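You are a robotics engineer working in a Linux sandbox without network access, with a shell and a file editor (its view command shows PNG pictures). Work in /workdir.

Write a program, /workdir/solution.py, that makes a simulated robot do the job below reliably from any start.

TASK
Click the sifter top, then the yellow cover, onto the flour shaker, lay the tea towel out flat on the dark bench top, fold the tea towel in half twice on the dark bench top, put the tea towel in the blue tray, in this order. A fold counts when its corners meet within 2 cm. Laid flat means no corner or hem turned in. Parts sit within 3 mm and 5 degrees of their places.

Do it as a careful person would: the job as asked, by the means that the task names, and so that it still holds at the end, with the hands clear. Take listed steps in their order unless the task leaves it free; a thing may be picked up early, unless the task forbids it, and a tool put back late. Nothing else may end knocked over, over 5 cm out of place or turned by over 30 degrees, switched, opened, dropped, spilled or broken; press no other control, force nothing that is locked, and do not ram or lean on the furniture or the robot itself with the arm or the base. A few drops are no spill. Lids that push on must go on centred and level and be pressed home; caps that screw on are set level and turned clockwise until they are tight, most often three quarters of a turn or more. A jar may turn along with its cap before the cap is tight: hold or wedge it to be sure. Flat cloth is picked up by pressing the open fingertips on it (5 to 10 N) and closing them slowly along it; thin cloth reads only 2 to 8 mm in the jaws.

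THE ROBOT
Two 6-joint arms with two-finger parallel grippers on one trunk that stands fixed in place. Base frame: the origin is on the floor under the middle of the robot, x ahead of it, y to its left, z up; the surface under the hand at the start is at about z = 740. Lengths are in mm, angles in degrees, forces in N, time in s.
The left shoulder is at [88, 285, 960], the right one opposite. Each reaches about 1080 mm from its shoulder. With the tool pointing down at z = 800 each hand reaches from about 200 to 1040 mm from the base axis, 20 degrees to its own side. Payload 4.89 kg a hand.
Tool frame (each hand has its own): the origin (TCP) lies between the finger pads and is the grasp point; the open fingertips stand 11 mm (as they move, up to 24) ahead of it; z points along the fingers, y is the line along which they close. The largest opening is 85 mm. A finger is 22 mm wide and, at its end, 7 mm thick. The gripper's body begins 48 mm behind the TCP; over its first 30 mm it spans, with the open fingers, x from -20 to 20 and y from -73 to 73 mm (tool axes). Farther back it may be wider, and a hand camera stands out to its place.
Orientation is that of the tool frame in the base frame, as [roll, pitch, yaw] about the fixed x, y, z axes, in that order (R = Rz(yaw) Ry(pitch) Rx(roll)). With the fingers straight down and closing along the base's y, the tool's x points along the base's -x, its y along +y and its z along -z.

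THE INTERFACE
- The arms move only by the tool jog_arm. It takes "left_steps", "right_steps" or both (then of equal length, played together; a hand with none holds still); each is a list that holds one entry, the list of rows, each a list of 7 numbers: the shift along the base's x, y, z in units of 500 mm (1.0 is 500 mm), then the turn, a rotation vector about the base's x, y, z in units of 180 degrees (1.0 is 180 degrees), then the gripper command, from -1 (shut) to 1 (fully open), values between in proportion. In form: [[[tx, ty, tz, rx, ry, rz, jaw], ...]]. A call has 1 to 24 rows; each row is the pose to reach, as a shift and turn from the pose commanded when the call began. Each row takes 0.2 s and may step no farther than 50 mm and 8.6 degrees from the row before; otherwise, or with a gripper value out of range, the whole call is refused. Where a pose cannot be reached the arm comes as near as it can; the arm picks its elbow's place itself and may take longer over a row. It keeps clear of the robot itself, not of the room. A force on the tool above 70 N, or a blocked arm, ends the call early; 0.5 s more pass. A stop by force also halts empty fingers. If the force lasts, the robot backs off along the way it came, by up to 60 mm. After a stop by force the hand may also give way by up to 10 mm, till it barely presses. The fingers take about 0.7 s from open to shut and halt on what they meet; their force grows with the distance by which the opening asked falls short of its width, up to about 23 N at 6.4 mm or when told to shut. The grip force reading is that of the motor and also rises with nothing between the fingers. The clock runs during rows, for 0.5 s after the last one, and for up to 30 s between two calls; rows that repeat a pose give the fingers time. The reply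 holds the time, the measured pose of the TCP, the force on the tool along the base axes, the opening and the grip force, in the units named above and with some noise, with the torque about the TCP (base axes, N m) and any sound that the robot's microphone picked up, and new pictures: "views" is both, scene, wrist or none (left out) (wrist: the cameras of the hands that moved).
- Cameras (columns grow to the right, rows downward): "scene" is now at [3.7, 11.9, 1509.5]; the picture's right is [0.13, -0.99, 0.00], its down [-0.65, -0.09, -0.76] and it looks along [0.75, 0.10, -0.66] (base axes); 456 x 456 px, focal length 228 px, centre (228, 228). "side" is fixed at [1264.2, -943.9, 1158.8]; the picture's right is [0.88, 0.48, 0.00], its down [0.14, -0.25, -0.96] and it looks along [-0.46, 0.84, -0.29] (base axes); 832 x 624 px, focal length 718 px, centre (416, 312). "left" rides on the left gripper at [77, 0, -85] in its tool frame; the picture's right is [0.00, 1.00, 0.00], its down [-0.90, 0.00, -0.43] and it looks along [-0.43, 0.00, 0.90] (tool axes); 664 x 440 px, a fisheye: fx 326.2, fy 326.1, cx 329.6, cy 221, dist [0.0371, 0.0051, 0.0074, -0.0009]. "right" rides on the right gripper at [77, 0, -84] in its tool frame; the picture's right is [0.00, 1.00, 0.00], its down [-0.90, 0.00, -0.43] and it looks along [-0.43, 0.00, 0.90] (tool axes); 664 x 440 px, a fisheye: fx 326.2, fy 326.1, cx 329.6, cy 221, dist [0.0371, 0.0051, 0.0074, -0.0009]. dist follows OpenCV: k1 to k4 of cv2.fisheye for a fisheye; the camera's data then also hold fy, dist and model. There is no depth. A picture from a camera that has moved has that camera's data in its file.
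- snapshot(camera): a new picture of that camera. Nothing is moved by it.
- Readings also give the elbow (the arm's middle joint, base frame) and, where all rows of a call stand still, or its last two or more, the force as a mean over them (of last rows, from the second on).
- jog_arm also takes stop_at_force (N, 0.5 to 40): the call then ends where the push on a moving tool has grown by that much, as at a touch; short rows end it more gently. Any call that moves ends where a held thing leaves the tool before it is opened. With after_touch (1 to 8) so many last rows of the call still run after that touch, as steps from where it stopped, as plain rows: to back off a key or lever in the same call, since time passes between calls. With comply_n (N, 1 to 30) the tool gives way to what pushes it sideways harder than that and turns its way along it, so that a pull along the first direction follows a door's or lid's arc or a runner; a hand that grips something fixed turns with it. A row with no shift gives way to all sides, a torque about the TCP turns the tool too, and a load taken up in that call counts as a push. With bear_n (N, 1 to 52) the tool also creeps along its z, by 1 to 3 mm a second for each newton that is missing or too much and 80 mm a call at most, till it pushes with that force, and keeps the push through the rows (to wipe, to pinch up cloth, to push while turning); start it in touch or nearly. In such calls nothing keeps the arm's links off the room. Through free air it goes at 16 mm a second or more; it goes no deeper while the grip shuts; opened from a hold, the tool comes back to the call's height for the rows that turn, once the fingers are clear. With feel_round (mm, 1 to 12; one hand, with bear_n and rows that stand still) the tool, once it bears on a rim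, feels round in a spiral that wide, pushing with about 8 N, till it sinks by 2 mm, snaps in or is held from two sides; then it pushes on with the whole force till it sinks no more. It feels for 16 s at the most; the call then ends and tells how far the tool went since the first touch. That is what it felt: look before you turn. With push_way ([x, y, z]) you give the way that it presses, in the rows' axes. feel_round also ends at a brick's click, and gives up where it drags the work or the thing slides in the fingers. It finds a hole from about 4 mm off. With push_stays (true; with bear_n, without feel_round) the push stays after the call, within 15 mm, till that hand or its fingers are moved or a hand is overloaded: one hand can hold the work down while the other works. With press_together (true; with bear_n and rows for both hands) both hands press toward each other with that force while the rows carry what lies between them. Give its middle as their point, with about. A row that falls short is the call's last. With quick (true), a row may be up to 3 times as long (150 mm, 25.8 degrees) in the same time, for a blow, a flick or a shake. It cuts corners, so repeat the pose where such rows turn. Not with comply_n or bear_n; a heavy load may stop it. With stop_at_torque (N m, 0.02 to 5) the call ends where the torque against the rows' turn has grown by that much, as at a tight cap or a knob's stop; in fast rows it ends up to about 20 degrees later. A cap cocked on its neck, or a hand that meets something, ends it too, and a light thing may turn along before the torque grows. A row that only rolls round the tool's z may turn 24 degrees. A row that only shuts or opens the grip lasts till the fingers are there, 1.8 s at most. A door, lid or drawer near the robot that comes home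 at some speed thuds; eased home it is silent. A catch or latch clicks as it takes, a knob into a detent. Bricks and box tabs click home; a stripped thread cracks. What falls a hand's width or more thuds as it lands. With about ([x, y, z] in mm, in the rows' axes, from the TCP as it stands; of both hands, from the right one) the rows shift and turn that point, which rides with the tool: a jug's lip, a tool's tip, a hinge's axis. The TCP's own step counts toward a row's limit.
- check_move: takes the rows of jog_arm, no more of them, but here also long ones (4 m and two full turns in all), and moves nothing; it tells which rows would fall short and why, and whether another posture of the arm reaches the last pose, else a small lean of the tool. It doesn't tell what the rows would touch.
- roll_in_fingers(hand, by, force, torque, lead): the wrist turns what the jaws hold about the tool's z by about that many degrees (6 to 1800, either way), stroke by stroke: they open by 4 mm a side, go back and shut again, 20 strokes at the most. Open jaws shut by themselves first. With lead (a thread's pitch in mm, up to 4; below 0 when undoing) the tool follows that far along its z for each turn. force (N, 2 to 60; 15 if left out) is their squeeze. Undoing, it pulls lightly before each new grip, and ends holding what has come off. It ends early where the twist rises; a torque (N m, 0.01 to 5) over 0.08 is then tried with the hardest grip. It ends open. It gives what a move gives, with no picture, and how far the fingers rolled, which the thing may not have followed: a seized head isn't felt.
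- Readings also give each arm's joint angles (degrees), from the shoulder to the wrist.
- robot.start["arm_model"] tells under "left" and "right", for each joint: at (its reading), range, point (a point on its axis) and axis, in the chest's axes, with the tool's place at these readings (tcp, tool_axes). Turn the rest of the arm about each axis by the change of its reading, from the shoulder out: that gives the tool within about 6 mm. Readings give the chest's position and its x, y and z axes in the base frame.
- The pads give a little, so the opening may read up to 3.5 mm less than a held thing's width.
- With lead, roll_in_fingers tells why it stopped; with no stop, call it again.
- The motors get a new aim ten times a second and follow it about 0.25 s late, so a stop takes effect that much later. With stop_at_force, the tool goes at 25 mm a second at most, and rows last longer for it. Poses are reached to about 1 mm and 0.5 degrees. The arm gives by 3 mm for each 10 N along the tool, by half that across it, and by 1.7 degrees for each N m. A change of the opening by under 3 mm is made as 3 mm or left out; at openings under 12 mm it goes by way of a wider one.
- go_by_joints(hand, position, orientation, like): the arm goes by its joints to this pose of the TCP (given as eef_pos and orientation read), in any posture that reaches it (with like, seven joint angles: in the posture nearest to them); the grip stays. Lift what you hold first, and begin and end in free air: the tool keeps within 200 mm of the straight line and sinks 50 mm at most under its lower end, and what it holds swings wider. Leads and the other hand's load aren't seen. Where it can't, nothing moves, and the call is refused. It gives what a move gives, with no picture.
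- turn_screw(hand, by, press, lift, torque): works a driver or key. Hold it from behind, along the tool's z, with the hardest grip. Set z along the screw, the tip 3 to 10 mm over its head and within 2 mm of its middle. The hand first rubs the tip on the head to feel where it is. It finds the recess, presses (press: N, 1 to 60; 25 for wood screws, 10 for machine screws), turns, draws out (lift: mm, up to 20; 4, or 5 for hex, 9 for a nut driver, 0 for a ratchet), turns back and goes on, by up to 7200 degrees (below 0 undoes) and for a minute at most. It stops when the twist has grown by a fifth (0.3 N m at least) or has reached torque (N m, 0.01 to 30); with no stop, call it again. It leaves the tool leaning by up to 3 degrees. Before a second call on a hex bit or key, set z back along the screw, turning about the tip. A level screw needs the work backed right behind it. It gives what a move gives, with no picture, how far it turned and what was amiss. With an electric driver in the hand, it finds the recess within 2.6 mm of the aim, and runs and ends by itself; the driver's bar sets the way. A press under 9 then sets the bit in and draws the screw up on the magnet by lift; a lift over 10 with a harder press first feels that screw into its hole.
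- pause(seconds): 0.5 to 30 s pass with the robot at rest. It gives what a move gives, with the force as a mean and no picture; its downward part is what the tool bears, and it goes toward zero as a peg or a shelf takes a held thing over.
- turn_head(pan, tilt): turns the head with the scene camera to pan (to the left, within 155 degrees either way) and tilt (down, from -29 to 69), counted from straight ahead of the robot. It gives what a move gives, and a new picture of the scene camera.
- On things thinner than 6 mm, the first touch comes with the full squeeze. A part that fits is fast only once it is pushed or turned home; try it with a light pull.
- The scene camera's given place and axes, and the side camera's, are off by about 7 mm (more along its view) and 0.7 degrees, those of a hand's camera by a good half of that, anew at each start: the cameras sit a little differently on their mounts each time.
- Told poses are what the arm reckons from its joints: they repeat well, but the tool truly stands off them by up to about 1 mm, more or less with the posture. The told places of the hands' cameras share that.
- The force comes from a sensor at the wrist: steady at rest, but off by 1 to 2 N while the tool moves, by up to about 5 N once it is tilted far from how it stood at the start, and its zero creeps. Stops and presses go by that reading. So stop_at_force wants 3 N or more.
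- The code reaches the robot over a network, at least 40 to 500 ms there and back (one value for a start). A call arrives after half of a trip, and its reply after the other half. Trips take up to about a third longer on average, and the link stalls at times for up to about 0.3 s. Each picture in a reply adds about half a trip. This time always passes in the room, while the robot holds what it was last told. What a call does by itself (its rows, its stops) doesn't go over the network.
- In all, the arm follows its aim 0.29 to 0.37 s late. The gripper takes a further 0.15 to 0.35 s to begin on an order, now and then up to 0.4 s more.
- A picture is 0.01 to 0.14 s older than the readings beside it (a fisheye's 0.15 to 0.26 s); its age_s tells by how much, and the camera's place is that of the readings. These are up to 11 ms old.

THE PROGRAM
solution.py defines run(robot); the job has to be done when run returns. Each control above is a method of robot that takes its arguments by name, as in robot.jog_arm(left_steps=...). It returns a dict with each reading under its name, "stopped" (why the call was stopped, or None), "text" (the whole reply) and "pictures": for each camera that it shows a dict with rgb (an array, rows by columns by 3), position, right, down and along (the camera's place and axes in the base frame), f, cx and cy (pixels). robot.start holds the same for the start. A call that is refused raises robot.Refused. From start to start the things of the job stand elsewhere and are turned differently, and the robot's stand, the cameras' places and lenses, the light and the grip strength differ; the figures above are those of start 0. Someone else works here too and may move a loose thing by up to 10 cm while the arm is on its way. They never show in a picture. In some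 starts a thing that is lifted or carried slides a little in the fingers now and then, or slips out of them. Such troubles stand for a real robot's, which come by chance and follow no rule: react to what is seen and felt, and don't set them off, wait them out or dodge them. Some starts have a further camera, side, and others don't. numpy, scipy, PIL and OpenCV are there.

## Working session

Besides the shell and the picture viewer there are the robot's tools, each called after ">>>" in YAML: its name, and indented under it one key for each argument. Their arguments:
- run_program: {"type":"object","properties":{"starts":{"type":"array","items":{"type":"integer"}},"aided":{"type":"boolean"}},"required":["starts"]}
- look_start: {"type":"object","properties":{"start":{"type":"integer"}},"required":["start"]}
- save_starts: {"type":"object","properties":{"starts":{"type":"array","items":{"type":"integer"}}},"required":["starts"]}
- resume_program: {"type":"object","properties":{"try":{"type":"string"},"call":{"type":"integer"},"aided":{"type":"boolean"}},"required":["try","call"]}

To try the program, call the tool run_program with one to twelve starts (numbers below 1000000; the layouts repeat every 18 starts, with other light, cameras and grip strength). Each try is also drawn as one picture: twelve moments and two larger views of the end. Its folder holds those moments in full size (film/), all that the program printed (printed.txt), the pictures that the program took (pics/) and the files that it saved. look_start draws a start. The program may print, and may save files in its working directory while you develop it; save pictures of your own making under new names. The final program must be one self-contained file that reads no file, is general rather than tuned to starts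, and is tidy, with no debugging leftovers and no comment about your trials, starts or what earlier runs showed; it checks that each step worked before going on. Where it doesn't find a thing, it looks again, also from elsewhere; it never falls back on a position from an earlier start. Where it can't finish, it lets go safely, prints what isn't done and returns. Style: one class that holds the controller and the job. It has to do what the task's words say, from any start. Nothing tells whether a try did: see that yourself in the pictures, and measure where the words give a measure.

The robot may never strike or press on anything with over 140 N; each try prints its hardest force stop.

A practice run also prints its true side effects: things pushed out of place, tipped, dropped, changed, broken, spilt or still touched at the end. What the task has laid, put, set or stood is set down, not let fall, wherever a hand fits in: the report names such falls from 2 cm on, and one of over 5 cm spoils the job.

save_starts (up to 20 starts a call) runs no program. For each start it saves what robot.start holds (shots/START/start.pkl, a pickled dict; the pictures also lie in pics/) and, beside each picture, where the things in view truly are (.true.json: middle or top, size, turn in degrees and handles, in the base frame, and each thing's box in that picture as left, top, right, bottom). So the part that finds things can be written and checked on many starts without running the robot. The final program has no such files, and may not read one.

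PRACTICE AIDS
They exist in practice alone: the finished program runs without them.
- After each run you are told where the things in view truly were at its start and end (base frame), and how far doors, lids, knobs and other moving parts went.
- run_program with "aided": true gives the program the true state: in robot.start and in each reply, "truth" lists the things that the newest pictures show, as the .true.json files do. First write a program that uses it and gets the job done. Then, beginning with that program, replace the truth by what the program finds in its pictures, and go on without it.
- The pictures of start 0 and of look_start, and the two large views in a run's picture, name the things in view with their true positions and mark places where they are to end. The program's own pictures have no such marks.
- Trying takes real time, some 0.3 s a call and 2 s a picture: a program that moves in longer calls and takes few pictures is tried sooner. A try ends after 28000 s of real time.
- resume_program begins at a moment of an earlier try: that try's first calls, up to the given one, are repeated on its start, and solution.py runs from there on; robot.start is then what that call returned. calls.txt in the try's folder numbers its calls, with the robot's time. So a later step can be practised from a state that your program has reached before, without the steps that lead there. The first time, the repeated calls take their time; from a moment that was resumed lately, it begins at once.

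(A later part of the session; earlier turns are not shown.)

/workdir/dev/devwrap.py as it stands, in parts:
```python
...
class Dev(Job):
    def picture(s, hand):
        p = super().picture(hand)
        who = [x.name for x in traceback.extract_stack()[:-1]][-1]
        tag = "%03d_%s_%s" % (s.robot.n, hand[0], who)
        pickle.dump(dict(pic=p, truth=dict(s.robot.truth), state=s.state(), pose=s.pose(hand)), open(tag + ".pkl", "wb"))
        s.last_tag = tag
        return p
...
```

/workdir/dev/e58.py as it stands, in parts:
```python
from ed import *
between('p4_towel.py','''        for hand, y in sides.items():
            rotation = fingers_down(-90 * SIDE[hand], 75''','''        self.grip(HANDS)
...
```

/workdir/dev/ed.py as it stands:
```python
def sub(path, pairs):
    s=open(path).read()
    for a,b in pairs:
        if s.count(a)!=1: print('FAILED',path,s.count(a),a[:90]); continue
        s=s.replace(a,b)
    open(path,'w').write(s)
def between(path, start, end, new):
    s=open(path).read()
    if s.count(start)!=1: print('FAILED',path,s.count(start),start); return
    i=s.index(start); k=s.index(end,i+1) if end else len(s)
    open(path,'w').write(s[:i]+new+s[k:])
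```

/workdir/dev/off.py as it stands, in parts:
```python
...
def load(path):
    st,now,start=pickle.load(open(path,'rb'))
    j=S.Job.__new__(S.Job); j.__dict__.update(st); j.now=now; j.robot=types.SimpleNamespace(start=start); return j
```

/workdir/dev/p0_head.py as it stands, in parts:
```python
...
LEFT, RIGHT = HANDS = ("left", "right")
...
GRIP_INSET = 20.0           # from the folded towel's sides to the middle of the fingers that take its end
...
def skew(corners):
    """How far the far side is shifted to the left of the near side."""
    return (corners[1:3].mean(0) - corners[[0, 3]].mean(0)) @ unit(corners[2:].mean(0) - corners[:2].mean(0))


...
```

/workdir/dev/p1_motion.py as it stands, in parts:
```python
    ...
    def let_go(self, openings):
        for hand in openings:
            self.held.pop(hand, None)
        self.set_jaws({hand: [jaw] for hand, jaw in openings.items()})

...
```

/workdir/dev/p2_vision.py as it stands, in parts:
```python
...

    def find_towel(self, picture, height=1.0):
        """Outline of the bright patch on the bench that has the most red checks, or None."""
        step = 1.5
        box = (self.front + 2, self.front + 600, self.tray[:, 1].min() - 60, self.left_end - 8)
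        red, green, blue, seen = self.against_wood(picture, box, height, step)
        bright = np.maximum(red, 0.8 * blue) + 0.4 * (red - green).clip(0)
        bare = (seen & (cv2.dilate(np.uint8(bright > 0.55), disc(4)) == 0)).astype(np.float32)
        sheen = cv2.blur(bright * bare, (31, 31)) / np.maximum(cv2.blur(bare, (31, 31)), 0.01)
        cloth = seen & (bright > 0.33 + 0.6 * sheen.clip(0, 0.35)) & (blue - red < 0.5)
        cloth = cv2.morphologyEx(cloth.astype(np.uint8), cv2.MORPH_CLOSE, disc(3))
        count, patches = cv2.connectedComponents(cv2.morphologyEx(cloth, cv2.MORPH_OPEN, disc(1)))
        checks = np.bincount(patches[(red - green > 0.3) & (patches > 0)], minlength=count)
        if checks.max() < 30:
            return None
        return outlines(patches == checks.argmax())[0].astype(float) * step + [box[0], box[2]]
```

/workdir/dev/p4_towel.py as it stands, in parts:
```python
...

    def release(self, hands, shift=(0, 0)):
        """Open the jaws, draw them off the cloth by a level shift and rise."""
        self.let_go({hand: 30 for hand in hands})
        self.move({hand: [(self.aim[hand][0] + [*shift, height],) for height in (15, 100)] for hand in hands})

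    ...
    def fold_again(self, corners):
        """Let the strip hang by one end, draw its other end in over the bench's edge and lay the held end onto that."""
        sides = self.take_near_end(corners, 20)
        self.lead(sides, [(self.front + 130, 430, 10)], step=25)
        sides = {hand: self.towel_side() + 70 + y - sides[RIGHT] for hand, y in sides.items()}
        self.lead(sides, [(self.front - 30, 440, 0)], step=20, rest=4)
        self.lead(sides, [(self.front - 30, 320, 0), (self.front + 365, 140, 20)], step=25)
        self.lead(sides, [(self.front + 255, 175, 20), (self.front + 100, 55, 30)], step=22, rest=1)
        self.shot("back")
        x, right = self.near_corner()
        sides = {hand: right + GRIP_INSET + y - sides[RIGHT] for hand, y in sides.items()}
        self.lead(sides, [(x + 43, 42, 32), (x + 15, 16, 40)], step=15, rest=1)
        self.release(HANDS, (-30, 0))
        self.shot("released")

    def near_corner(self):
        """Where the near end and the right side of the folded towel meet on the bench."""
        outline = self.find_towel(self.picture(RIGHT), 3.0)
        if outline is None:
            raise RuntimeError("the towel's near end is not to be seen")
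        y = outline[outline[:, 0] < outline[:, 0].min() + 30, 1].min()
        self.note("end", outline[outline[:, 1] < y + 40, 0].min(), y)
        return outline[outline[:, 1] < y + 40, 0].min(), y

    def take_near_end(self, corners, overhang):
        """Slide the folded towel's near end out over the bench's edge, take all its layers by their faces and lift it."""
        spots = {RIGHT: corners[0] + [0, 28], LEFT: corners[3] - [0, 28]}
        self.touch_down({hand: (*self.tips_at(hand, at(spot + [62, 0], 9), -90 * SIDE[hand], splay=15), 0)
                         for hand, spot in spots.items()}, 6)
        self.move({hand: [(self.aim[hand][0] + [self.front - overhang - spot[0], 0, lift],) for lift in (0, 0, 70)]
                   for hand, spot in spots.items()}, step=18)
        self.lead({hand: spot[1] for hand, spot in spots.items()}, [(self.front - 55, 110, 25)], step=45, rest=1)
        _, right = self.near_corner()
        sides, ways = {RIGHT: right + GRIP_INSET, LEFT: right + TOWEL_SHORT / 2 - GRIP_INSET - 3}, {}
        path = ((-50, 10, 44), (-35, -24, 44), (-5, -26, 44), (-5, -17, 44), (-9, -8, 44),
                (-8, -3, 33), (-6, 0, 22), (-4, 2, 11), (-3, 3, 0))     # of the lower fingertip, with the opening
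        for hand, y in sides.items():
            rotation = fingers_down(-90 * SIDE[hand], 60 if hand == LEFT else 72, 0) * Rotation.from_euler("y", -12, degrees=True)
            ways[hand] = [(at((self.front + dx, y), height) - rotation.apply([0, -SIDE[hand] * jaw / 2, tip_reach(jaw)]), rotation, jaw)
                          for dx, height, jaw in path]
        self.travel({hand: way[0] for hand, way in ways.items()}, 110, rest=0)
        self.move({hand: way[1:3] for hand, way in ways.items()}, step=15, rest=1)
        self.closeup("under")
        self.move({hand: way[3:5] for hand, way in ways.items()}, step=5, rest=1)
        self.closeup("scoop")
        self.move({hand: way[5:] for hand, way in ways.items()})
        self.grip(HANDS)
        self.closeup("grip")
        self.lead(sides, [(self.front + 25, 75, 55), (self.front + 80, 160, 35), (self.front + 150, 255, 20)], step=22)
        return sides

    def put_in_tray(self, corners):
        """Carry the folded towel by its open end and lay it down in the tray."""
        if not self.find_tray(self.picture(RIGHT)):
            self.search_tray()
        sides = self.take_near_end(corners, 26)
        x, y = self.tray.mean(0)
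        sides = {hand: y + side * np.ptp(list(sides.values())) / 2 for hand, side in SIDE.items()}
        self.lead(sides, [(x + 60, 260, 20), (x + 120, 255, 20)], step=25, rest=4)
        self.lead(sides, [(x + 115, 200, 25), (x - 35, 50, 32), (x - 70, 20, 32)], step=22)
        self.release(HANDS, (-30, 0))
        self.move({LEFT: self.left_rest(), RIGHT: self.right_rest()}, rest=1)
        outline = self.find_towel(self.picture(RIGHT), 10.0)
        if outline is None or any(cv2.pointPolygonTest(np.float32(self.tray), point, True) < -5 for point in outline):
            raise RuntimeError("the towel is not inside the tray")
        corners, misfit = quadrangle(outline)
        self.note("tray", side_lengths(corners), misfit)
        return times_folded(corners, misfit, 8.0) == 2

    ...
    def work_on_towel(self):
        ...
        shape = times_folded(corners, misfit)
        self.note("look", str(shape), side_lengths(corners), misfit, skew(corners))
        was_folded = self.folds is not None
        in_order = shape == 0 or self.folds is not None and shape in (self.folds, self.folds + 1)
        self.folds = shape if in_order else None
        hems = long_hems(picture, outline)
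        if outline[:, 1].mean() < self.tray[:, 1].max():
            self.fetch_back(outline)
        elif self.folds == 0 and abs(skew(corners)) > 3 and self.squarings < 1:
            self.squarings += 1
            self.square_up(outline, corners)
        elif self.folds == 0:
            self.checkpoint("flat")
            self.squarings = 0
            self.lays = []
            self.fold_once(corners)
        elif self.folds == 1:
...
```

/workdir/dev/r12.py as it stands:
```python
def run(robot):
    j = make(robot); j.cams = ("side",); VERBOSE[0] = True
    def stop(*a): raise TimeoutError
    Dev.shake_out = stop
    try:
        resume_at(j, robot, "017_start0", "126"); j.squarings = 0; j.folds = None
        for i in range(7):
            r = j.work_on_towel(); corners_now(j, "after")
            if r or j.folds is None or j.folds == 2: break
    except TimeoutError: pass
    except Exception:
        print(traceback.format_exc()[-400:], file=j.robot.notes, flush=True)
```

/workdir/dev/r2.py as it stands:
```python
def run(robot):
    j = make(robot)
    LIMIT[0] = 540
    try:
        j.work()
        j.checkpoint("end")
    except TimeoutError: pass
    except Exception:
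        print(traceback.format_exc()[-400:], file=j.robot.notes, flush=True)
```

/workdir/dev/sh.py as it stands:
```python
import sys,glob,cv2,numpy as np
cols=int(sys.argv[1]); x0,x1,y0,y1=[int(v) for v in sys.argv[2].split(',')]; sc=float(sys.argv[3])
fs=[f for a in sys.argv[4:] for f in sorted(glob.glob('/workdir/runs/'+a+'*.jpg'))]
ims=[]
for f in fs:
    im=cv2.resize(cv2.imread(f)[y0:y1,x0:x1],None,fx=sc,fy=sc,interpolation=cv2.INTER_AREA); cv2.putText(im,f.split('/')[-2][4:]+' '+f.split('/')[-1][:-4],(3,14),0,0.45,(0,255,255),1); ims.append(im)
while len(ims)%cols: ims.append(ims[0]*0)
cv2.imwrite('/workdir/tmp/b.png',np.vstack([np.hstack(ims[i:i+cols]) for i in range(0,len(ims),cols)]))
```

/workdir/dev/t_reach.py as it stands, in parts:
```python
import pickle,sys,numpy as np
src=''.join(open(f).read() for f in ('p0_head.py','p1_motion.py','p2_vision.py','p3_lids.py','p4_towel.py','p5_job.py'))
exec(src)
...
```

View /workdir/tmp/b.png

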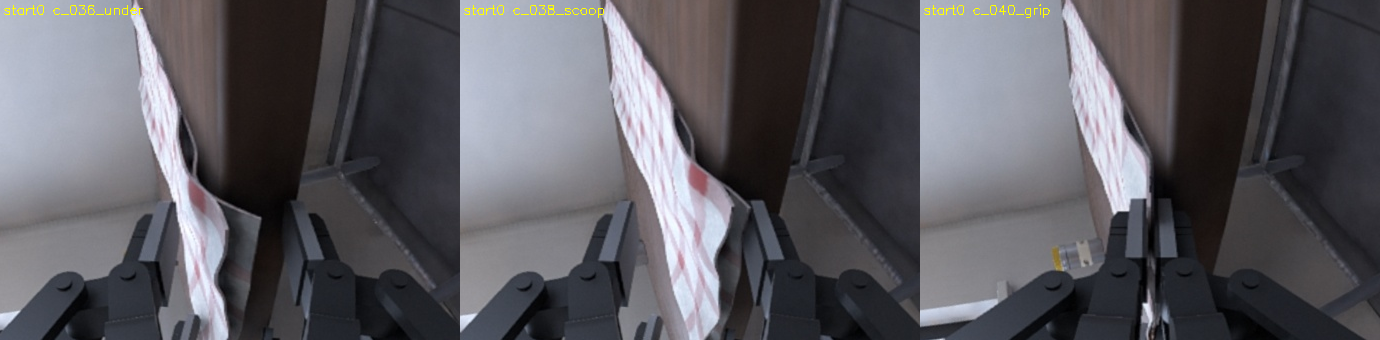

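```bash
cd /workdir/dev; python3 - <<'E'
import cv2,pickle,glob,numpy as np
a=[pickle.load(open(glob.glob(f'/workdir/runs/{r}_start0/{n}*.pkl')[0],'rb'))['pic']['rgb'][:,:,::-1] for r,n in (('058','048'),('049','040'))]
b=[cv2.resize(cv2.imread(f)[250:470,280:612],(664,440)) for f in sorted(glob.glob('/workdir/runs/058_start0/s*back.jpg')+glob.glob('/workdir/runs/058_start0/s*released.jpg'))]
cv2.imwrite('/workdir/tmp/a.png',np.vstack([np.hstack(a),np.hstack(b)]))
E
grep -n "" ../runs/058*/log.txt | sed -n 40,54p | cut -c1-330
```

```text
40:40 t=327.1 work_on_towel>fold_again>take_near_end {} | l [554.2, 215.9, 755.7] F[-1.0, -2.0, 7.1] w2.8 g23.0 | r [552.4, 91.8, 753.6] F[1.0, -0.8, 6.4] w2.8 g22.7 
41:41 snapshot {'camera': 'right'} fold_again>take_near_end>_closeup
42:42 t=331.0 fold_again>take_near_end>lead {} | l [719.6, 215.7, 1017.5] F[-0.3, -1.7, 1.1] w2.3 g22.9 | r [719.5, 91.3, 1016.9] F[0.8, 0.3, -1.2] w2.8 g22.4 
43:43 t=333.2 work_on_towel>fold_again>lead {} | l [703.5, 216.0, 1192.6] F[-0.5, -1.4, 0.0] w2.3 g22.5 | r [703.8, 92.0, 1193.3] F[0.4, 0.3, -1.9] w2.8 g22.5 
44:44 t=336.8 work_on_towel>fold_again>lead {} | l [547.9, 119.0, 1203.2] F[-1.1, -1.6, -0.7] w2.3 g22.9 | r [547.4, -4.7, 1203.5] F[0.1, 0.6, -0.4] w2.8 g23.0 
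45:45 t=342.1 work_on_towel>fold_again>lead {} | l [934.9, 119.7, 901.7] F[-0.5, -1.1, 1.1] w2.3 g22.9 | r [934.7, -6.1, 901.9] F[0.7, 0.3, -0.3] w2.8 g23.0 
46:46 t=346.2 work_on_towel>fold_again>lead {} | l [666.0, 120.0, 816.2] F[-0.4, -1.3, 2.2] w2.3 g23.3 | r [666.0, -5.0, 816.0] F[1.4, 0.0, -0.2] w2.8 g22.7 
47:47 snapshot {'camera': 'side'} work_on_towel>fold_again>_shot
48:48 snapshot {'camera': 'right'} near_corner>picture>picture
49:49 t=349.2 work_on_towel>fold_again>lead {} | l [701.9, 118.4, 773.9] F[-0.4, -1.7, 3.6] w2.3 g22.8 | r [702.5, -6.0, 775.4] F[2.8, 0.5, 3.3] w2.8 g22.8 
50:50 t=351.5 release>let_go>set_jaws {} | l [702.0, 118.6, 774.6] F[0.4, -1.6, 5.0] w29.7 g0.1 | r [702.8, -6.5, 776.7] F[1.7, 0.3, 0.6] w29.7 g0.0 
51:51 t=352.8 work_on_towel>fold_again>release {} | l [671.9, 118.8, 873.8] F[-0.5, -1.4, 2.9] w29.7 g0.0 | r [672.4, -5.4, 873.2] F[1.1, -0.5, -1.3] w29.7 g0.1 
52:52 snapshot {'camera': 'side'} work_on_towel>fold_again>_shot
53:53 t=355.9 work_on_towel>look_at_towel {} | r [744.2, -367.0, 1088.3] F[0.5, 0.2, -1.1] w85.1 g0.1 
54:54 t=359.8 work_on_towel>look_at_towel>travel {} | l [767.8, 179.9, 1139.8] F[-0.4, -0.4, -0.5] w85.1 g0.1 
```

View /workdir/tmp/a.png

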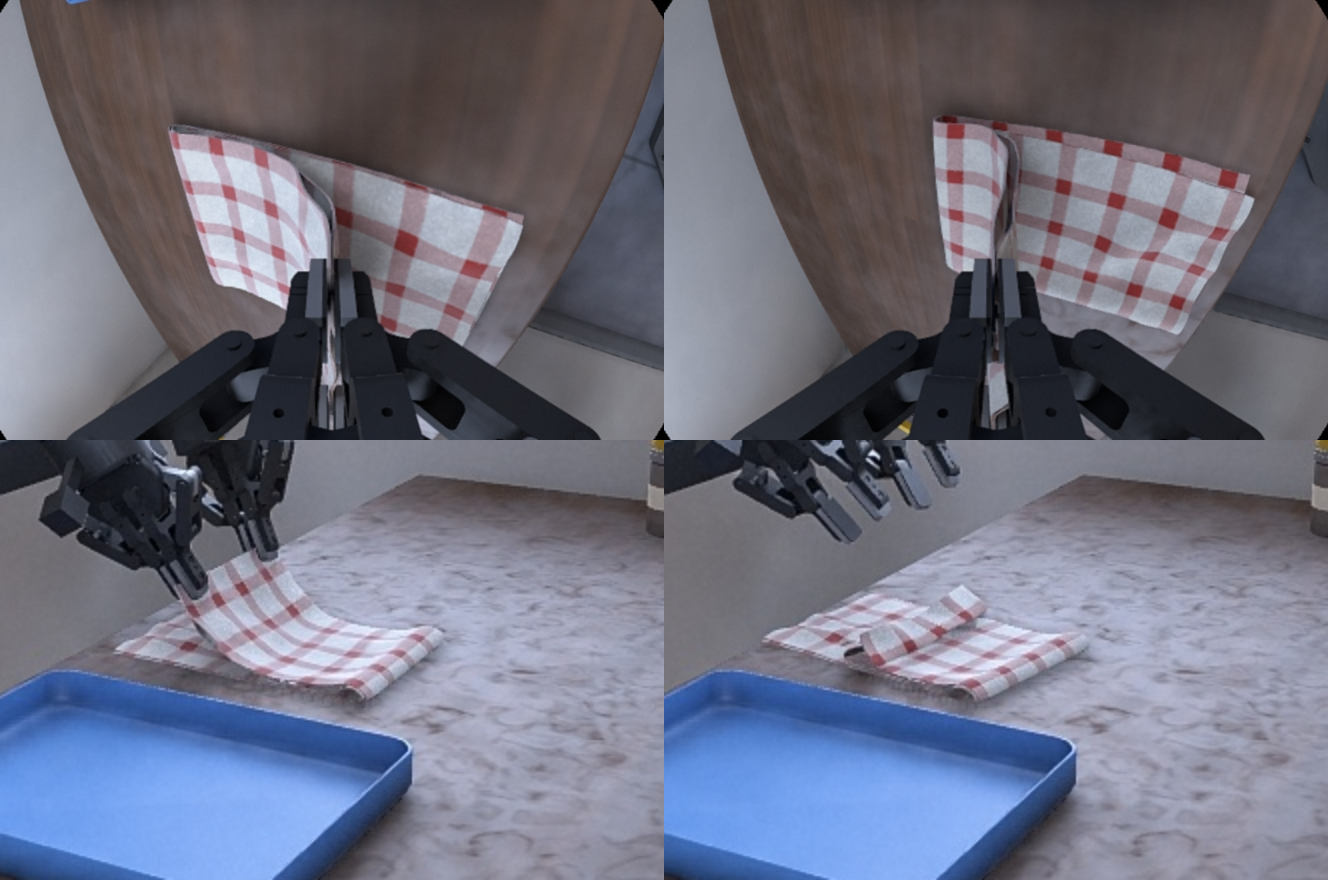

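```bash
cd /workdir/dev; cat > e59.py <<'E'
from ed import *
sub('p2_vision.py',[('def find_towel(self, picture, height=1.0):','def find_towel(self, picture, height=1.0, depth=600.0):'),
('box = (self.front + 2, self.front + 600,','box = (self.front + 2, self.front + depth,')])
sub('p4_towel.py',[('outline = self.find_towel(self.picture(RIGHT), 3.0)','outline = self.find_towel(self.picture(RIGHT), 3.0, 105.0)'),
('(-8, -3, 33), (-6, 0, 22), (-4, 2, 11), (-3, 3, 0))','(-8, -3, 33), (-6, 1, 22), (-5, 4, 11), (-4, 7, 0))'),
('(self.front + 100, 55, 30)]','(self.front + 125, 85, 28)]'),
('''(x + 43, 42, 32), (x + 15, 16, 40)], step=15, rest=1)
        self.release(HANDS, (-30, 0))''','''(x + 48, 45, 35), (x + 13, 19, 45)], step=15, rest=1)
        self.shot("placed")
        self.release(HANDS, (-25, 0), 16)'''),
('def release(self, hands, shift=(0, 0)):','def release(self, hands, shift=(0, 0), opening=30):'),
('self.let_go({hand: 30 for hand in hands})','self.let_go({hand: opening for hand in hands})'),
('(x - 35, 50, 32), (x - 70, 20, 32)], step=22)\n        self.release(HANDS, (-30, 0))','(x - 45, 50, 32), (x - 85, 20, 35)], step=22)\n        self.shot("placed")\n        self.release(HANDS, (-20, 0), 20)'),
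])
E
python3 e59.py; ./mk.sh p0_head.py p1_motion.py p2_vision.py p3_lids.py p4_towel.py p5_job.py devwrap.py r12.py; python3 - <<'E'
import sys; sys.path.insert(0,'/workdir/dev')
from off import *
import glob,pickle
for r,n in (('058','048'),('049','040'),('058','034'),('050','054')):
    f=glob.glob(f'/workdir/runs/{r}_start0/{n}*.pkl')[0]; d=pickle.load(open(f,'rb'))
    j=load('/workdir/runs/013_start0/cp_lids.pkl'); j.__dict__.update(d['state']); j.picture=lambda h:d['pic']; j.note=lambda *a:None
    print(j.near_corner(), d['truth']['tea towel']['own_corners'])
E
```

```text
ok
(np.float64(606.5), np.float64(-20.745677421605592)) [[670.0, -23.0, 810.0], [670.0, -18.0, 808.0], [606.0, -18.0, 743.0], [607.0, -22.0, 741.0]]
(np.float64(593.0), np.float64(-20.745677421605592)) [[713.0, -10.0, 890.0], [718.0, -8.0, 878.0], [594.0, -8.0, 742.0], [603.0, -22.0, 741.0]]
(np.float64(579.5), np.float64(76.75432257839441)) [[556.0, 74.0, 744.0], [562.0, 80.0, 729.0], [992.0, 67.0, 741.0], [990.0, 64.0, 742.0]]
(np.float64(629.0), np.float64(-44.74567742160559)) [[678.0, -24.0, 795.0], [675.0, -18.0, 798.0], [605.0, 5.0, 741.0], [633.0, -48.0, 741.0]]
```

>>> resume_program:
  try: "017_start0"
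  call: 126
  aided: true

```text
start 0: the program ran to its end; ended at 397 s after 78 calls; force stops 0; side effects: none; picture: runs/059_start0/film.png
truly, at the start (base frame, mm): flour shaker middle [653.0, 537.0, 784.0], turned -114.0 degrees; sifter top middle [682.0, 343.0, 751.0], turned 150.0 degrees; shaker cover middle [765.0, 599.0, 747.0], turned 11.0 degrees; tea towel middle [860.0, 106.0, 760.0], its own corners [[804.0, 229.0, 741.0], [800.0, 120.0, 741.0], [970.0, 1.0, 741.0], [823.0, 46.0, 773.0]], 20% lying open; dark bench top top [885.0, 100.0, 740.0], turned -90.0 degrees; linen tray top [780.0, -245.0, 744.0], turned -90.0 degrees; blue tray middle [780.0, -245.0, 755.0], turned -90.0 degrees
truly, at the end (base frame, mm): flour shaker middle [926.0, 571.0, 784.0], turned -115.0 degrees; sifter top middle [926.0, 571.0, 831.0], turned 147.0 degrees; shaker cover middle [926.0, 571.0, 841.0], turned 12.0 degrees; tea towel middle [774.0, -249.0, 748.0], its own corners [[670.0, -323.0, 751.0], [669.0, -319.0, 748.0], [671.0, -325.0, 747.0], [672.0, -327.0, 745.0]], 27% lying open; dark bench top top [885.0, 100.0, 740.0], turned -90.0 degrees; linen tray top [780.0, -245.0, 744.0], turned -90.0 degrees; blue tray middle [780.0, -245.0, 755.0], turned -90.0 degrees
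```

```bash
cd /workdir/dev; tail -n +9 ../runs/059*/notes.txt; python3 sh.py 3 100,560,60,400 1.0 '059_start0/c_'
```

```text
    after [[587, 73, 5], [588, 80, 1], [1024, 74, 1], [1022, 71, 2]] top 14.0 tips [[1006, 235, 110], [607, 235, 110]]
look #28 t308 1 [436,155,435,157] 7 -9 | open 0.51 top 14 gaps [3, 8, 434, 435, 436, 437]
CHECKPOINT f1 call 28 t=308 real 236
end #34 t318 580 75 
    under [[557, 73, 4], [563, 80, -11], [993, 72, 1], [991, 69, 2]] top 14.0 tips [[586, 209, -8], [581, 96, -6]]
    scoop [[557, 73, 4], [560, 80, -5], [993, 72, 1], [991, 69, 2]] top 14.0 tips [[582, 209, 9], [578, 96, 12]]
pinch #40 t327 [28,23] [23,23] 
    grip [[559, 73, 13], [561, 79, 11], [992, 72, 1], [990, 69, 2]] top 15.0 tips [[574, 210, 7], [574, 95, 7]]
    back [[696, -21, 98], [696, -15, 96], [601, 3, 3], [602, 1, 1]] top 98.0 tips [[702, 115, 85], [703, 0, 85]]
end #48 t345 602 2 
    placed [[604, 1, 29], [605, 7, 27], [599, 0, 3], [600, -2, 1]] top 29.0 tips [[615, 136, 19], [614, 22, 19]]
    released [[596, 1, 5], [596, 6, 3], [599, 0, 2], [600, -2, 1]] top 18.0 tips [[590, 136, 119], [589, 22, 119]]
    after [[596, 1, 5], [596, 6, 3], [599, 0, 2], [600, -2, 1]] top 18.0 tips [[590, 136, 119], [589, 22, 119]]
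look #56 t359 2 [220,160,215,155] 4 1 | open 0.27 top 18 gaps [2, 4, 5, 6, 6, 9]
CHECKPOINT f2 call 56 t=359 real 476
end #63 t369 580 -2 
    under [[554, -1, 0], [556, 4, -7], [559, -2, -7], [560, -4, -8]] top 14.0 tips [[586, 132, -8], [582, 20, -7]]
    scoop [[554, -1, 1], [554, 4, -2], [557, -2, -3], [558, -3, -4]] top 16.0 tips [[581, 132, 10], [578, 19, 12]]
pinch #69 t377 [44,23] [44,22] 
    grip [[553, -1, 15], [553, 4, 14], [557, -2, 12], [559, -4, 10]] top 20.0 tips [[574, 133, 7], [574, 18, 7]]
    placed [[684, -323, 37], [683, -318, 37], [685, -324, 33], [685, -326, 31]] top 39.0 tips [[696, -190, 20], [696, -305, 20]]
tray #78 t397 [219,158,214,163] 4 | open 0.27 top 21 gaps [3, 4, 5, 6, 7, 9]
    after [[670, -323, 11], [669, -319, 8], [671, -325, 7], [672, -327, 5]] top 21.0 tips [[698, 430, 276], [745, -367, 326]]
```

View /workdir/tmp/b.png

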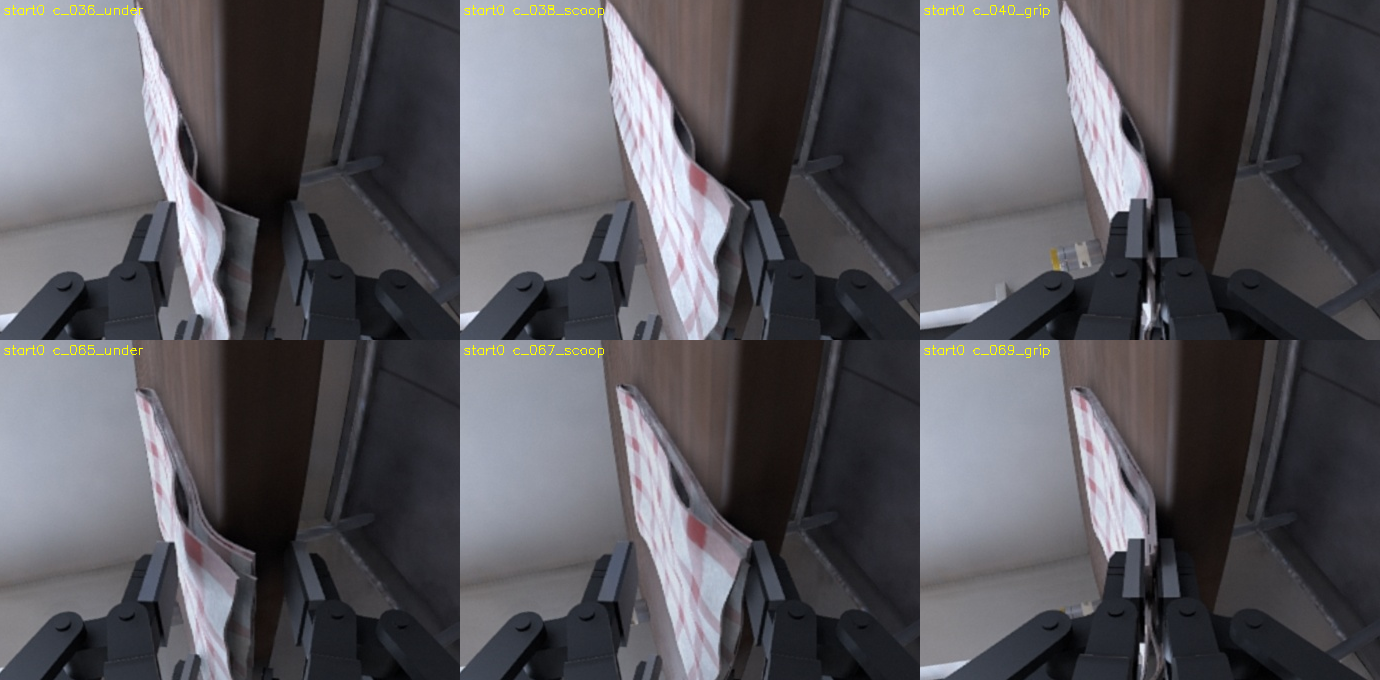

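```bash
cd /workdir/dev; cat > e60.py <<'E'
from ed import *
sub('p4_towel.py',[('(x + 48, 45, 35), (x + 13, 19, 45)','(x + 50, 45, 35), (x + 16, 19, 45)'),
('sides = {hand: right + GRIP_INSET + y - sides[RIGHT] for','sides = {hand: right + GRIP_INSET - 3 + y - sides[RIGHT] for'),
('abs(skew(corners)) > 3 and self.squarings < 1','abs(skew(corners)) > 5 and self.squarings < 1'),
])
sub('r2.py',[('LIMIT[0] = 540','LIMIT[0] = 620')])
E
python3 e60.py; cp p0_head.py p0_060.bak; cp p4_towel.py p4_060.bak; ./mk.sh p0_head.py p1_motion.py p2_vision.py p3_lids.py p4_towel.py p5_job.py devwrap.py r2.py
```

```text
ok
```

>>> run_program:
  starts: [37,38,39,40,41,42,44,47,49,50,51,52]
  aided: true

```text
start 37: the program ran to its end; ended at 844 s after 368 calls; force stops 0; side effects: none; picture: runs/060_start37/film.png
truly, at the start (base frame, mm): flour shaker middle [832.0, 403.0, 784.0], turned 114.0 degrees; sifter top middle [701.0, 624.0, 751.0], turned -149.0 degrees; shaker cover middle [743.0, 432.0, 747.0], turned -81.0 degrees; tea towel middle [831.0, 166.0, 761.0], its own corners [[798.0, 280.0, 741.0], [765.0, 195.0, 741.0], [935.0, 70.0, 741.0], [820.0, 113.0, 773.0]], 19% lying open; dark bench top top [885.0, 100.0, 740.0], turned -90.0 degrees; linen tray top [780.0, -245.0, 744.0], turned -90.0 degrees
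truly, at the end (base frame, mm): flour shaker middle [832.0, 402.0, 784.0], turned 114.0 degrees; sifter top middle [832.0, 402.0, 831.0], turned -145.0 degrees; shaker cover middle [832.0, 402.0, 841.0], turned -81.0 degrees; tea towel middle [775.0, -246.0, 748.0], its own corners [[671.0, -316.0, 748.0], [675.0, -323.0, 749.0], [672.0, -326.0, 745.0], [673.0, -325.0, 747.0]], 26% lying open; dark bench top top [885.0, 100.0, 740.0], turned -90.0 degrees; linen tray top [780.0, -245.0, 744.0], turned -90.0 degrees; blue tray middle [780.0, -245.0, 755.0], turned -90.0 degrees
Trying again: stopped in row 8 (right hand): the held thing left the tool; the commanded pose is now the measured one
Done.

start 38: the program ran to its end; ended at 669 s after 300 calls; force stops 0; side effects: none; picture: runs/060_start38/film.png
truly, at the start (base frame, mm): flour shaker middle [834.0, 428.0, 784.0], turned 172.0 degrees; sifter top middle [637.0, 635.0, 751.0], turned 76.0 degrees; shaker cover middle [740.0, 408.0, 747.0], turned -52.0 degrees; tea towel middle [920.0, 249.0, 762.0], its own corners [[906.0, 372.0, 743.0], [867.0, 278.0, 741.0], [1002.0, 139.0, 741.0], [894.0, 172.0, 769.0]], 17% lying open; dark bench top top [885.0, 200.0, 740.0], turned -90.0 degrees; linen tray top [780.0, -145.0, 744.0], turned -90.0 degrees; blue tray middle [780.0, -145.0, 755.0], turned -90.0 degrees
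truly, at the end (base frame, mm): flour shaker middle [922.0, 663.0, 784.0], turned 178.0 degrees; sifter top middle [922.0, 663.0, 831.0], turned 85.0 degrees; shaker cover middle [922.0, 663.0, 841.0], turned -47.0 degrees; tea towel middle [660.0, 264.0, 745.0], its own corners [[607.0, 531.0, 758.0], [830.0, 366.0, 748.0], [610.0, 6.0, 754.0], [764.0, 152.0, 751.0]], 54% lying open; dark bench top top [885.0, 200.0, 740.0], turned -90.0 degrees; linen tray top [780.0, -145.0, 744.0], turned -90.0 degrees; blue tray middle [780.0, -145.0, 755.0], turned -90.0 degrees
Trying again: the jaws caught no cloth
Trying again: the jaws caught no cloth

start 39: the program ran to its end; ended at 648 s after 294 calls; force stops 0; side effects: none; picture: runs/060_start39/film.png
truly, at the start (base frame, mm): flour shaker middle [643.0, 507.0, 784.0], turned -159.0 degrees; sifter top middle [865.0, 368.0, 751.0], turned -104.0 degrees; shaker cover middle [733.0, 479.0, 747.0], turned 155.0 degrees; tea towel middle [923.0, 84.0, 762.0], its own corners [[899.0, 213.0, 743.0], [865.0, 108.0, 741.0], [1016.0, -30.0, 744.0], [959.0, 55.0, 755.0]], 19% lying open; dark bench top top [885.0, 100.0, 740.0], turned -90.0 degrees; linen tray top [780.0, -245.0, 744.0], turned -90.0 degrees; blue tray middle [780.0, -245.0, 755.0], turned -90.0 degrees
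truly, at the end (base frame, mm): flour shaker middle [644.0, 508.0, 784.0], turned -158.0 degrees; sifter top middle [644.0, 508.0, 831.0], turned -102.0 degrees; shaker cover middle [644.0, 508.0, 841.0], turned 155.0 degrees; tea towel middle [773.0, -247.0, 748.0], its own corners [[669.0, -318.0, 748.0], [673.0, -321.0, 749.0], [666.0, -324.0, 745.0], [665.0, -322.0, 747.0]], 26% lying open; dark bench top top [885.0, 100.0, 740.0], turned -90.0 degrees; linen tray top [780.0, -245.0, 744.0], turned -90.0 degrees; blue tray middle [780.0, -245.0, 755.0], turned -90.0 degrees
Done.

start 40: the program ran to its end; ended at 647 s after 292 calls; force stops 0; side effects: none; picture: runs/060_start40/film.png
truly, at the start (base frame, mm): flour shaker middle [917.0, 555.0, 784.0], turned 132.0 degrees; sifter top middle [867.0, 379.0, 751.0], turned 164.0 degrees; shaker cover middle [649.0, 433.0, 747.0], turned -78.0 degrees; tea towel middle [885.0, 186.0, 762.0], its own corners [[887.0, 308.0, 741.0], [835.0, 232.0, 741.0], [954.0, 75.0, 741.0], [844.0, 107.0, 768.0]], 17% lying open; dark bench top top [885.0, 150.0, 740.0], turned -90.0 degrees; linen tray top [780.0, -195.0, 744.0], turned -90.0 degrees; blue tray middle [780.0, -195.0, 755.0], turned -90.0 degrees
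truly, at the end (base frame, mm): flour shaker middle [917.0, 553.0, 784.0], turned 132.0 degrees; sifter top middle [917.0, 553.0, 831.0], turned 167.0 degrees; shaker cover middle [917.0, 553.0, 841.0], turned -79.0 degrees; tea towel middle [662.0, 226.0, 744.0], its own corners [[598.0, -47.0, 745.0], [793.0, 145.0, 741.0], [583.0, 417.0, 741.0], [806.0, 312.0, 748.0]], 54% lying open; dark bench top top [885.0, 150.0, 740.0], turned -90.0 degrees; linen tray top [780.0, -195.0, 744.0], turned -90.0 degrees; blue tray middle [780.0, -195.0, 755.0], turned -90.0 degrees

start 41: the program ran to its end; ended at 502 s after 245 calls; force stops 0; side effects: none; picture: runs/060_start41/film.png
truly, at the start (base frame, mm): flour shaker middle [767.0, 394.0, 784.0], turned -124.0 degrees; sifter top middle [719.0, 564.0, 751.0], turned -1.0 degrees; shaker cover middle [632.0, 406.0, 747.0], turned -40.0 degrees; tea towel middle [910.0, 91.0, 760.0], its own corners [[813.0, 184.0, 741.0], [838.0, 86.0, 741.0], [1047.0, 33.0, 741.0], [901.0, 28.0, 750.0]], 20% lying open; dark bench top top [885.0, 100.0, 740.0], turned -90.0 degrees; linen tray top [780.0, -245.0, 744.0], turned -90.0 degrees; blue tray middle [780.0, -245.0, 755.0], turned -90.0 degrees
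truly, at the end (base frame, mm): flour shaker middle [769.0, 394.0, 784.0], turned -124.0 degrees; sifter top middle [769.0, 394.0, 831.0], turned -1.0 degrees; shaker cover middle [769.0, 394.0, 841.0], turned -40.0 degrees; tea towel middle [774.0, -247.0, 748.0], its own corners [[665.0, -317.0, 747.0], [671.0, -322.0, 748.0], [670.0, -321.0, 745.0], [669.0, -321.0, 747.0]], 27% lying open; dark bench top top [885.0, 100.0, 740.0], turned -90.0 degrees; linen tray top [780.0, -245.0, 744.0], turned -90.0 degrees; blue tray middle [780.0, -245.0, 755.0], turned -90.0 degrees
Done.

start 42: the program ran to its end; ended at 718 s after 318 calls; force stops 0; side effects: none; picture: runs/060_start42/film.png
truly, at the start (base frame, mm): flour shaker middle [741.0, 393.0, 784.0], turned 171.0 degrees; sifter top middle [726.0, 623.0, 751.0], turned -108.0 degrees; shaker cover middle [849.0, 520.0, 747.0], turned 50.0 degrees; tea towel middle [906.0, 264.0, 761.0], its own corners [[845.0, 385.0, 741.0], [844.0, 277.0, 741.0], [1022.0, 196.0, 741.0], [878.0, 199.0, 760.0]], 19% lying open; dark bench top top [885.0, 200.0, 740.0], turned -90.0 degrees; linen tray top [780.0, -145.0, 744.0], turned -90.0 degrees; blue tray middle [780.0, -145.0, 755.0], turned -90.0 degrees
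truly, at the end (base frame, mm): flour shaker middle [741.0, 392.0, 784.0], turned 171.0 degrees; sifter top middle [741.0, 392.0, 831.0], turned -108.0 degrees; shaker cover middle [741.0, 392.0, 841.0], turned 51.0 degrees; tea towel middle [776.0, -146.0, 747.0], its own corners [[674.0, -222.0, 745.0], [673.0, -225.0, 746.0], [671.0, -220.0, 749.0], [675.0, -224.0, 754.0]], 26% lying open; dark bench top top [885.0, 200.0, 740.0], turned -90.0 degrees; linen tray top [780.0, -145.0, 744.0], turned -90.0 degrees; blue tray middle [780.0, -145.0, 755.0], turned -90.0 degrees
Done.

start 44: the program ran to its end; ended at 44 s after 31 calls; force stops 0; side effects: none; picture: runs/060_start44/film.png
truly, at the start (base frame, mm): flour shaker middle [740.0, 505.0, 784.0], turned -53.0 degrees; sifter top middle [847.0, 653.0, 751.0], turned -52.0 degrees; shaker cover middle [726.0, 636.0, 747.0], turned -70.0 degrees; tea towel middle [880.0, 198.0, 762.0], its own corners [[869.0, 319.0, 741.0], [824.0, 225.0, 741.0], [948.0, 86.0, 741.0], [873.0, 159.0, 779.0]], 19% lying open; linen tray top [780.0, -145.0, 744.0], turned -90.0 degrees; blue tray middle [780.0, -145.0, 755.0], turned -90.0 degrees
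truly, at the end (base frame, mm): flour shaker middle [740.0, 505.0, 784.0], turned -53.0 degrees; sifter top middle [916.0, 719.0, 751.0], turned -59.0 degrees; shaker cover middle [726.0, 636.0, 747.0], turned -70.0 degrees; tea towel middle [880.0, 198.0, 762.0], its own corners [[869.0, 319.0, 741.0], [824.0, 225.0, 741.0], [948.0, 86.0, 741.0], [873.0, 159.0, 779.0]], 19% lying open; dark bench top top [885.0, 200.0, 740.0], turned -90.0 degrees; linen tray top [780.0, -145.0, 744.0], turned -90.0 degrees; blue tray middle [780.0, -145.0, 755.0], turned -90.0 degrees
Trying again: [958. 710. 896.] is out of the left hand's reach
Trying again: [958. 710. 896.] is out of the left hand's reach
Trying again: [958. 710. 896.] is out of the left hand's reach
Trying again: [958. 710. 896.] is out of the left hand's reach
Trying again: [958. 710. 896.] is out of the left hand's reach
Not done: click the sifter top on; click the cover on; make room for the towel; lay out, fold and put away the towel; stand the shaker back

start 47: the program ran to its end; ended at 664 s after 313 calls; force stops 0; side effects: none; picture: runs/060_start47/film.png
truly, at the start (base frame, mm): flour shaker middle [860.0, 530.0, 784.0], turned 53.0 degrees; sifter top middle [685.0, 526.0, 751.0], turned -173.0 degrees; shaker cover middle [678.0, 420.0, 747.0], turned 94.0 degrees; tea towel middle [888.0, 132.0, 760.0], its own corners [[820.0, 231.0, 741.0], [828.0, 141.0, 741.0], [1026.0, 92.0, 741.0], [907.0, 60.0, 770.0]], 19% lying open; linen tray top [780.0, -195.0, 744.0], turned -90.0 degrees; blue tray middle [780.0, -195.0, 755.0], turned -90.0 degrees
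truly, at the end (base frame, mm): flour shaker middle [863.0, 531.0, 784.0], turned 54.0 degrees; sifter top middle [863.0, 531.0, 831.0], turned -172.0 degrees; shaker cover middle [863.0, 531.0, 841.0], turned 94.0 degrees; tea towel middle [775.0, -196.0, 748.0], its own corners [[671.0, -273.0, 745.0], [670.0, -273.0, 747.0], [671.0, -266.0, 748.0], [675.0, -271.0, 757.0]], 26% lying open; dark bench top top [885.0, 150.0, 740.0], turned -90.0 degrees; linen tray top [780.0, -195.0, 744.0], turned -90.0 degrees; blue tray middle [780.0, -195.0, 755.0], turned -90.0 degrees
Done.

start 49: the program ran to its end; ended at 675 s after 308 calls; force stops 0; side effects: none; picture: runs/060_start49/film.png
truly, at the start (base frame, mm): flour shaker middle [899.0, 462.0, 784.0], turned 29.0 degrees; sifter top middle [710.0, 516.0, 751.0], turned -3.0 degrees; shaker cover middle [823.0, 612.0, 747.0], turned -24.0 degrees; tea towel middle [829.0, 247.0, 761.0], its own corners [[829.0, 364.0, 741.0], [812.0, 261.0, 741.0], [906.0, 131.0, 741.0], [835.0, 216.0, 780.0]], 18% lying open; dark bench top top [885.0, 150.0, 740.0], turned -90.0 degrees; linen tray top [780.0, -195.0, 744.0], turned -90.0 degrees
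truly, at the end (base frame, mm): flour shaker middle [924.0, 622.0, 784.0], turned 29.0 degrees; sifter top middle [924.0, 622.0, 831.0], turned -3.0 degrees; shaker cover middle [924.0, 622.0, 841.0], turned -24.0 degrees; tea towel middle [679.0, 221.0, 744.0], its own corners [[631.0, -34.0, 741.0], [812.0, 119.0, 741.0], [619.0, 474.0, 742.0], [788.0, 318.0, 744.0]], 56% lying open; dark bench top top [885.0, 150.0, 740.0], turned -90.0 degrees; linen tray top [780.0, -195.0, 744.0], turned -90.0 degrees; blue tray middle [780.0, -195.0, 755.0], turned -90.0 degrees

start 50: the program ran to its end; ended at 636 s after 297 calls; force stops 0; side effects: none; picture: runs/060_start50/film.png
truly, at the start (base frame, mm): flour shaker middle [816.0, 633.0, 784.0], turned -54.0 degrees; sifter top middle [694.0, 700.0, 751.0], turned 110.0 degrees; shaker cover middle [801.0, 513.0, 747.0], turned -11.0 degrees; tea towel middle [893.0, 191.0, 765.0], its own corners [[886.0, 304.0, 741.0], [838.0, 213.0, 741.0], [978.0, 76.0, 751.0], [871.0, 98.0, 748.0]], 18% lying open; dark bench top top [885.0, 200.0, 740.0], turned -90.0 degrees; linen tray top [780.0, -145.0, 744.0], turned -90.0 degrees; blue tray middle [780.0, -145.0, 755.0], turned -90.0 degrees
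truly, at the end (base frame, mm): flour shaker middle [925.0, 675.0, 784.0], turned -54.0 degrees; sifter top middle [925.0, 675.0, 831.0], turned 110.0 degrees; shaker cover middle [925.0, 675.0, 841.0], turned -11.0 degrees; tea towel middle [911.0, 178.0, 748.0], its own corners [[802.0, 30.0, 741.0], [927.0, 58.0, 761.0], [923.0, 417.0, 761.0], [935.0, 174.0, 741.0]], 38% lying open; dark bench top top [885.0, 200.0, 740.0], turned -90.0 degrees; linen tray top [780.0, -145.0, 744.0], turned -90.0 degrees; blue tray middle [780.0, -145.0, 755.0], turned -90.0 degrees
Trying again: stopped in row 5 (left hand): the held thing left the tool; the commanded pose is now the measured one

start 51: the program ran to its end; ended at 642 s after 251 calls; force stops 0; side effects: none; picture: runs/060_start51/film.png
truly, at the start (base frame, mm): flour shaker middle [708.0, 327.0, 784.0], turned -50.0 degrees; sifter top middle [735.0, 459.0, 751.0], turned 171.0 degrees; shaker cover middle [735.0, 608.0, 747.0], turned -6.0 degrees; tea towel middle [830.0, 204.0, 761.0], its own corners [[818.0, 326.0, 741.0], [769.0, 244.0, 741.0], [903.0, 84.0, 754.0], [823.0, 116.0, 776.0]], 19% lying open; dark bench top top [885.0, 200.0, 740.0], turned -90.0 degrees; linen tray top [780.0, -145.0, 744.0], turned -90.0 degrees; blue tray middle [780.0, -145.0, 755.0], turned -90.0 degrees
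truly, at the end (base frame, mm): flour shaker middle [922.0, 664.0, 784.0], turned -39.0 degrees; sifter top middle [922.0, 664.0, 831.0], turned -178.0 degrees; shaker cover middle [922.0, 664.0, 841.0], turned 7.0 degrees; tea towel middle [762.0, 205.0, 741.0], its own corners [[606.0, -14.0, 741.0], [910.0, 6.0, 741.0], [915.0, 422.0, 741.0], [608.0, 422.0, 741.0]], 98% lying open; dark bench top top [885.0, 200.0, 740.0], turned -90.0 degrees; linen tray top [781.0, -162.0, 744.0], turned -89.0 degrees; blue tray middle [781.0, -162.0, 755.0], turned -89.0 degrees
Trying again: stopped in row 5 (right hand): the held thing left the tool; the commanded pose is now the measured one

start 52: the program ran to its end; ended at 628 s after 231 calls; force stops 0; side effects: none; picture: runs/060_start52/film.png
truly, at the start (base frame, mm): flour shaker middle [841.0, 579.0, 784.0], turned 4.0 degrees; sifter top middle [724.0, 586.0, 751.0], turned 26.0 degrees; shaker cover middle [747.0, 430.0, 747.0], turned -114.0 degrees; tea towel middle [852.0, 237.0, 762.0], its own corners [[812.0, 355.0, 741.0], [788.0, 270.0, 741.0], [962.0, 138.0, 741.0], [823.0, 190.0, 777.0]], 19% lying open; linen tray top [780.0, -145.0, 744.0], turned -90.0 degrees; blue tray middle [780.0, -145.0, 755.0], turned -90.0 degrees
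truly, at the end (base frame, mm): flour shaker middle [842.0, 579.0, 784.0], turned 5.0 degrees; sifter top middle [842.0, 579.0, 832.0], turned 26.0 degrees; shaker cover middle [842.0, 579.0, 842.0], turned -114.0 degrees; tea towel middle [669.0, 294.0, 744.0], its own corners [[602.0, 525.0, 741.0], [808.0, 341.0, 757.0], [597.0, 34.0, 742.0], [808.0, 219.0, 757.0]], 55% lying open; dark bench top top [885.0, 200.0, 740.0], turned -90.0 degrees; linen tray top [780.0, -145.0, 744.0], turned -90.0 degrees; blue tray middle [780.0, -145.0, 755.0], turned -90.0 degrees
Trying again: the jaws caught no cloth
```

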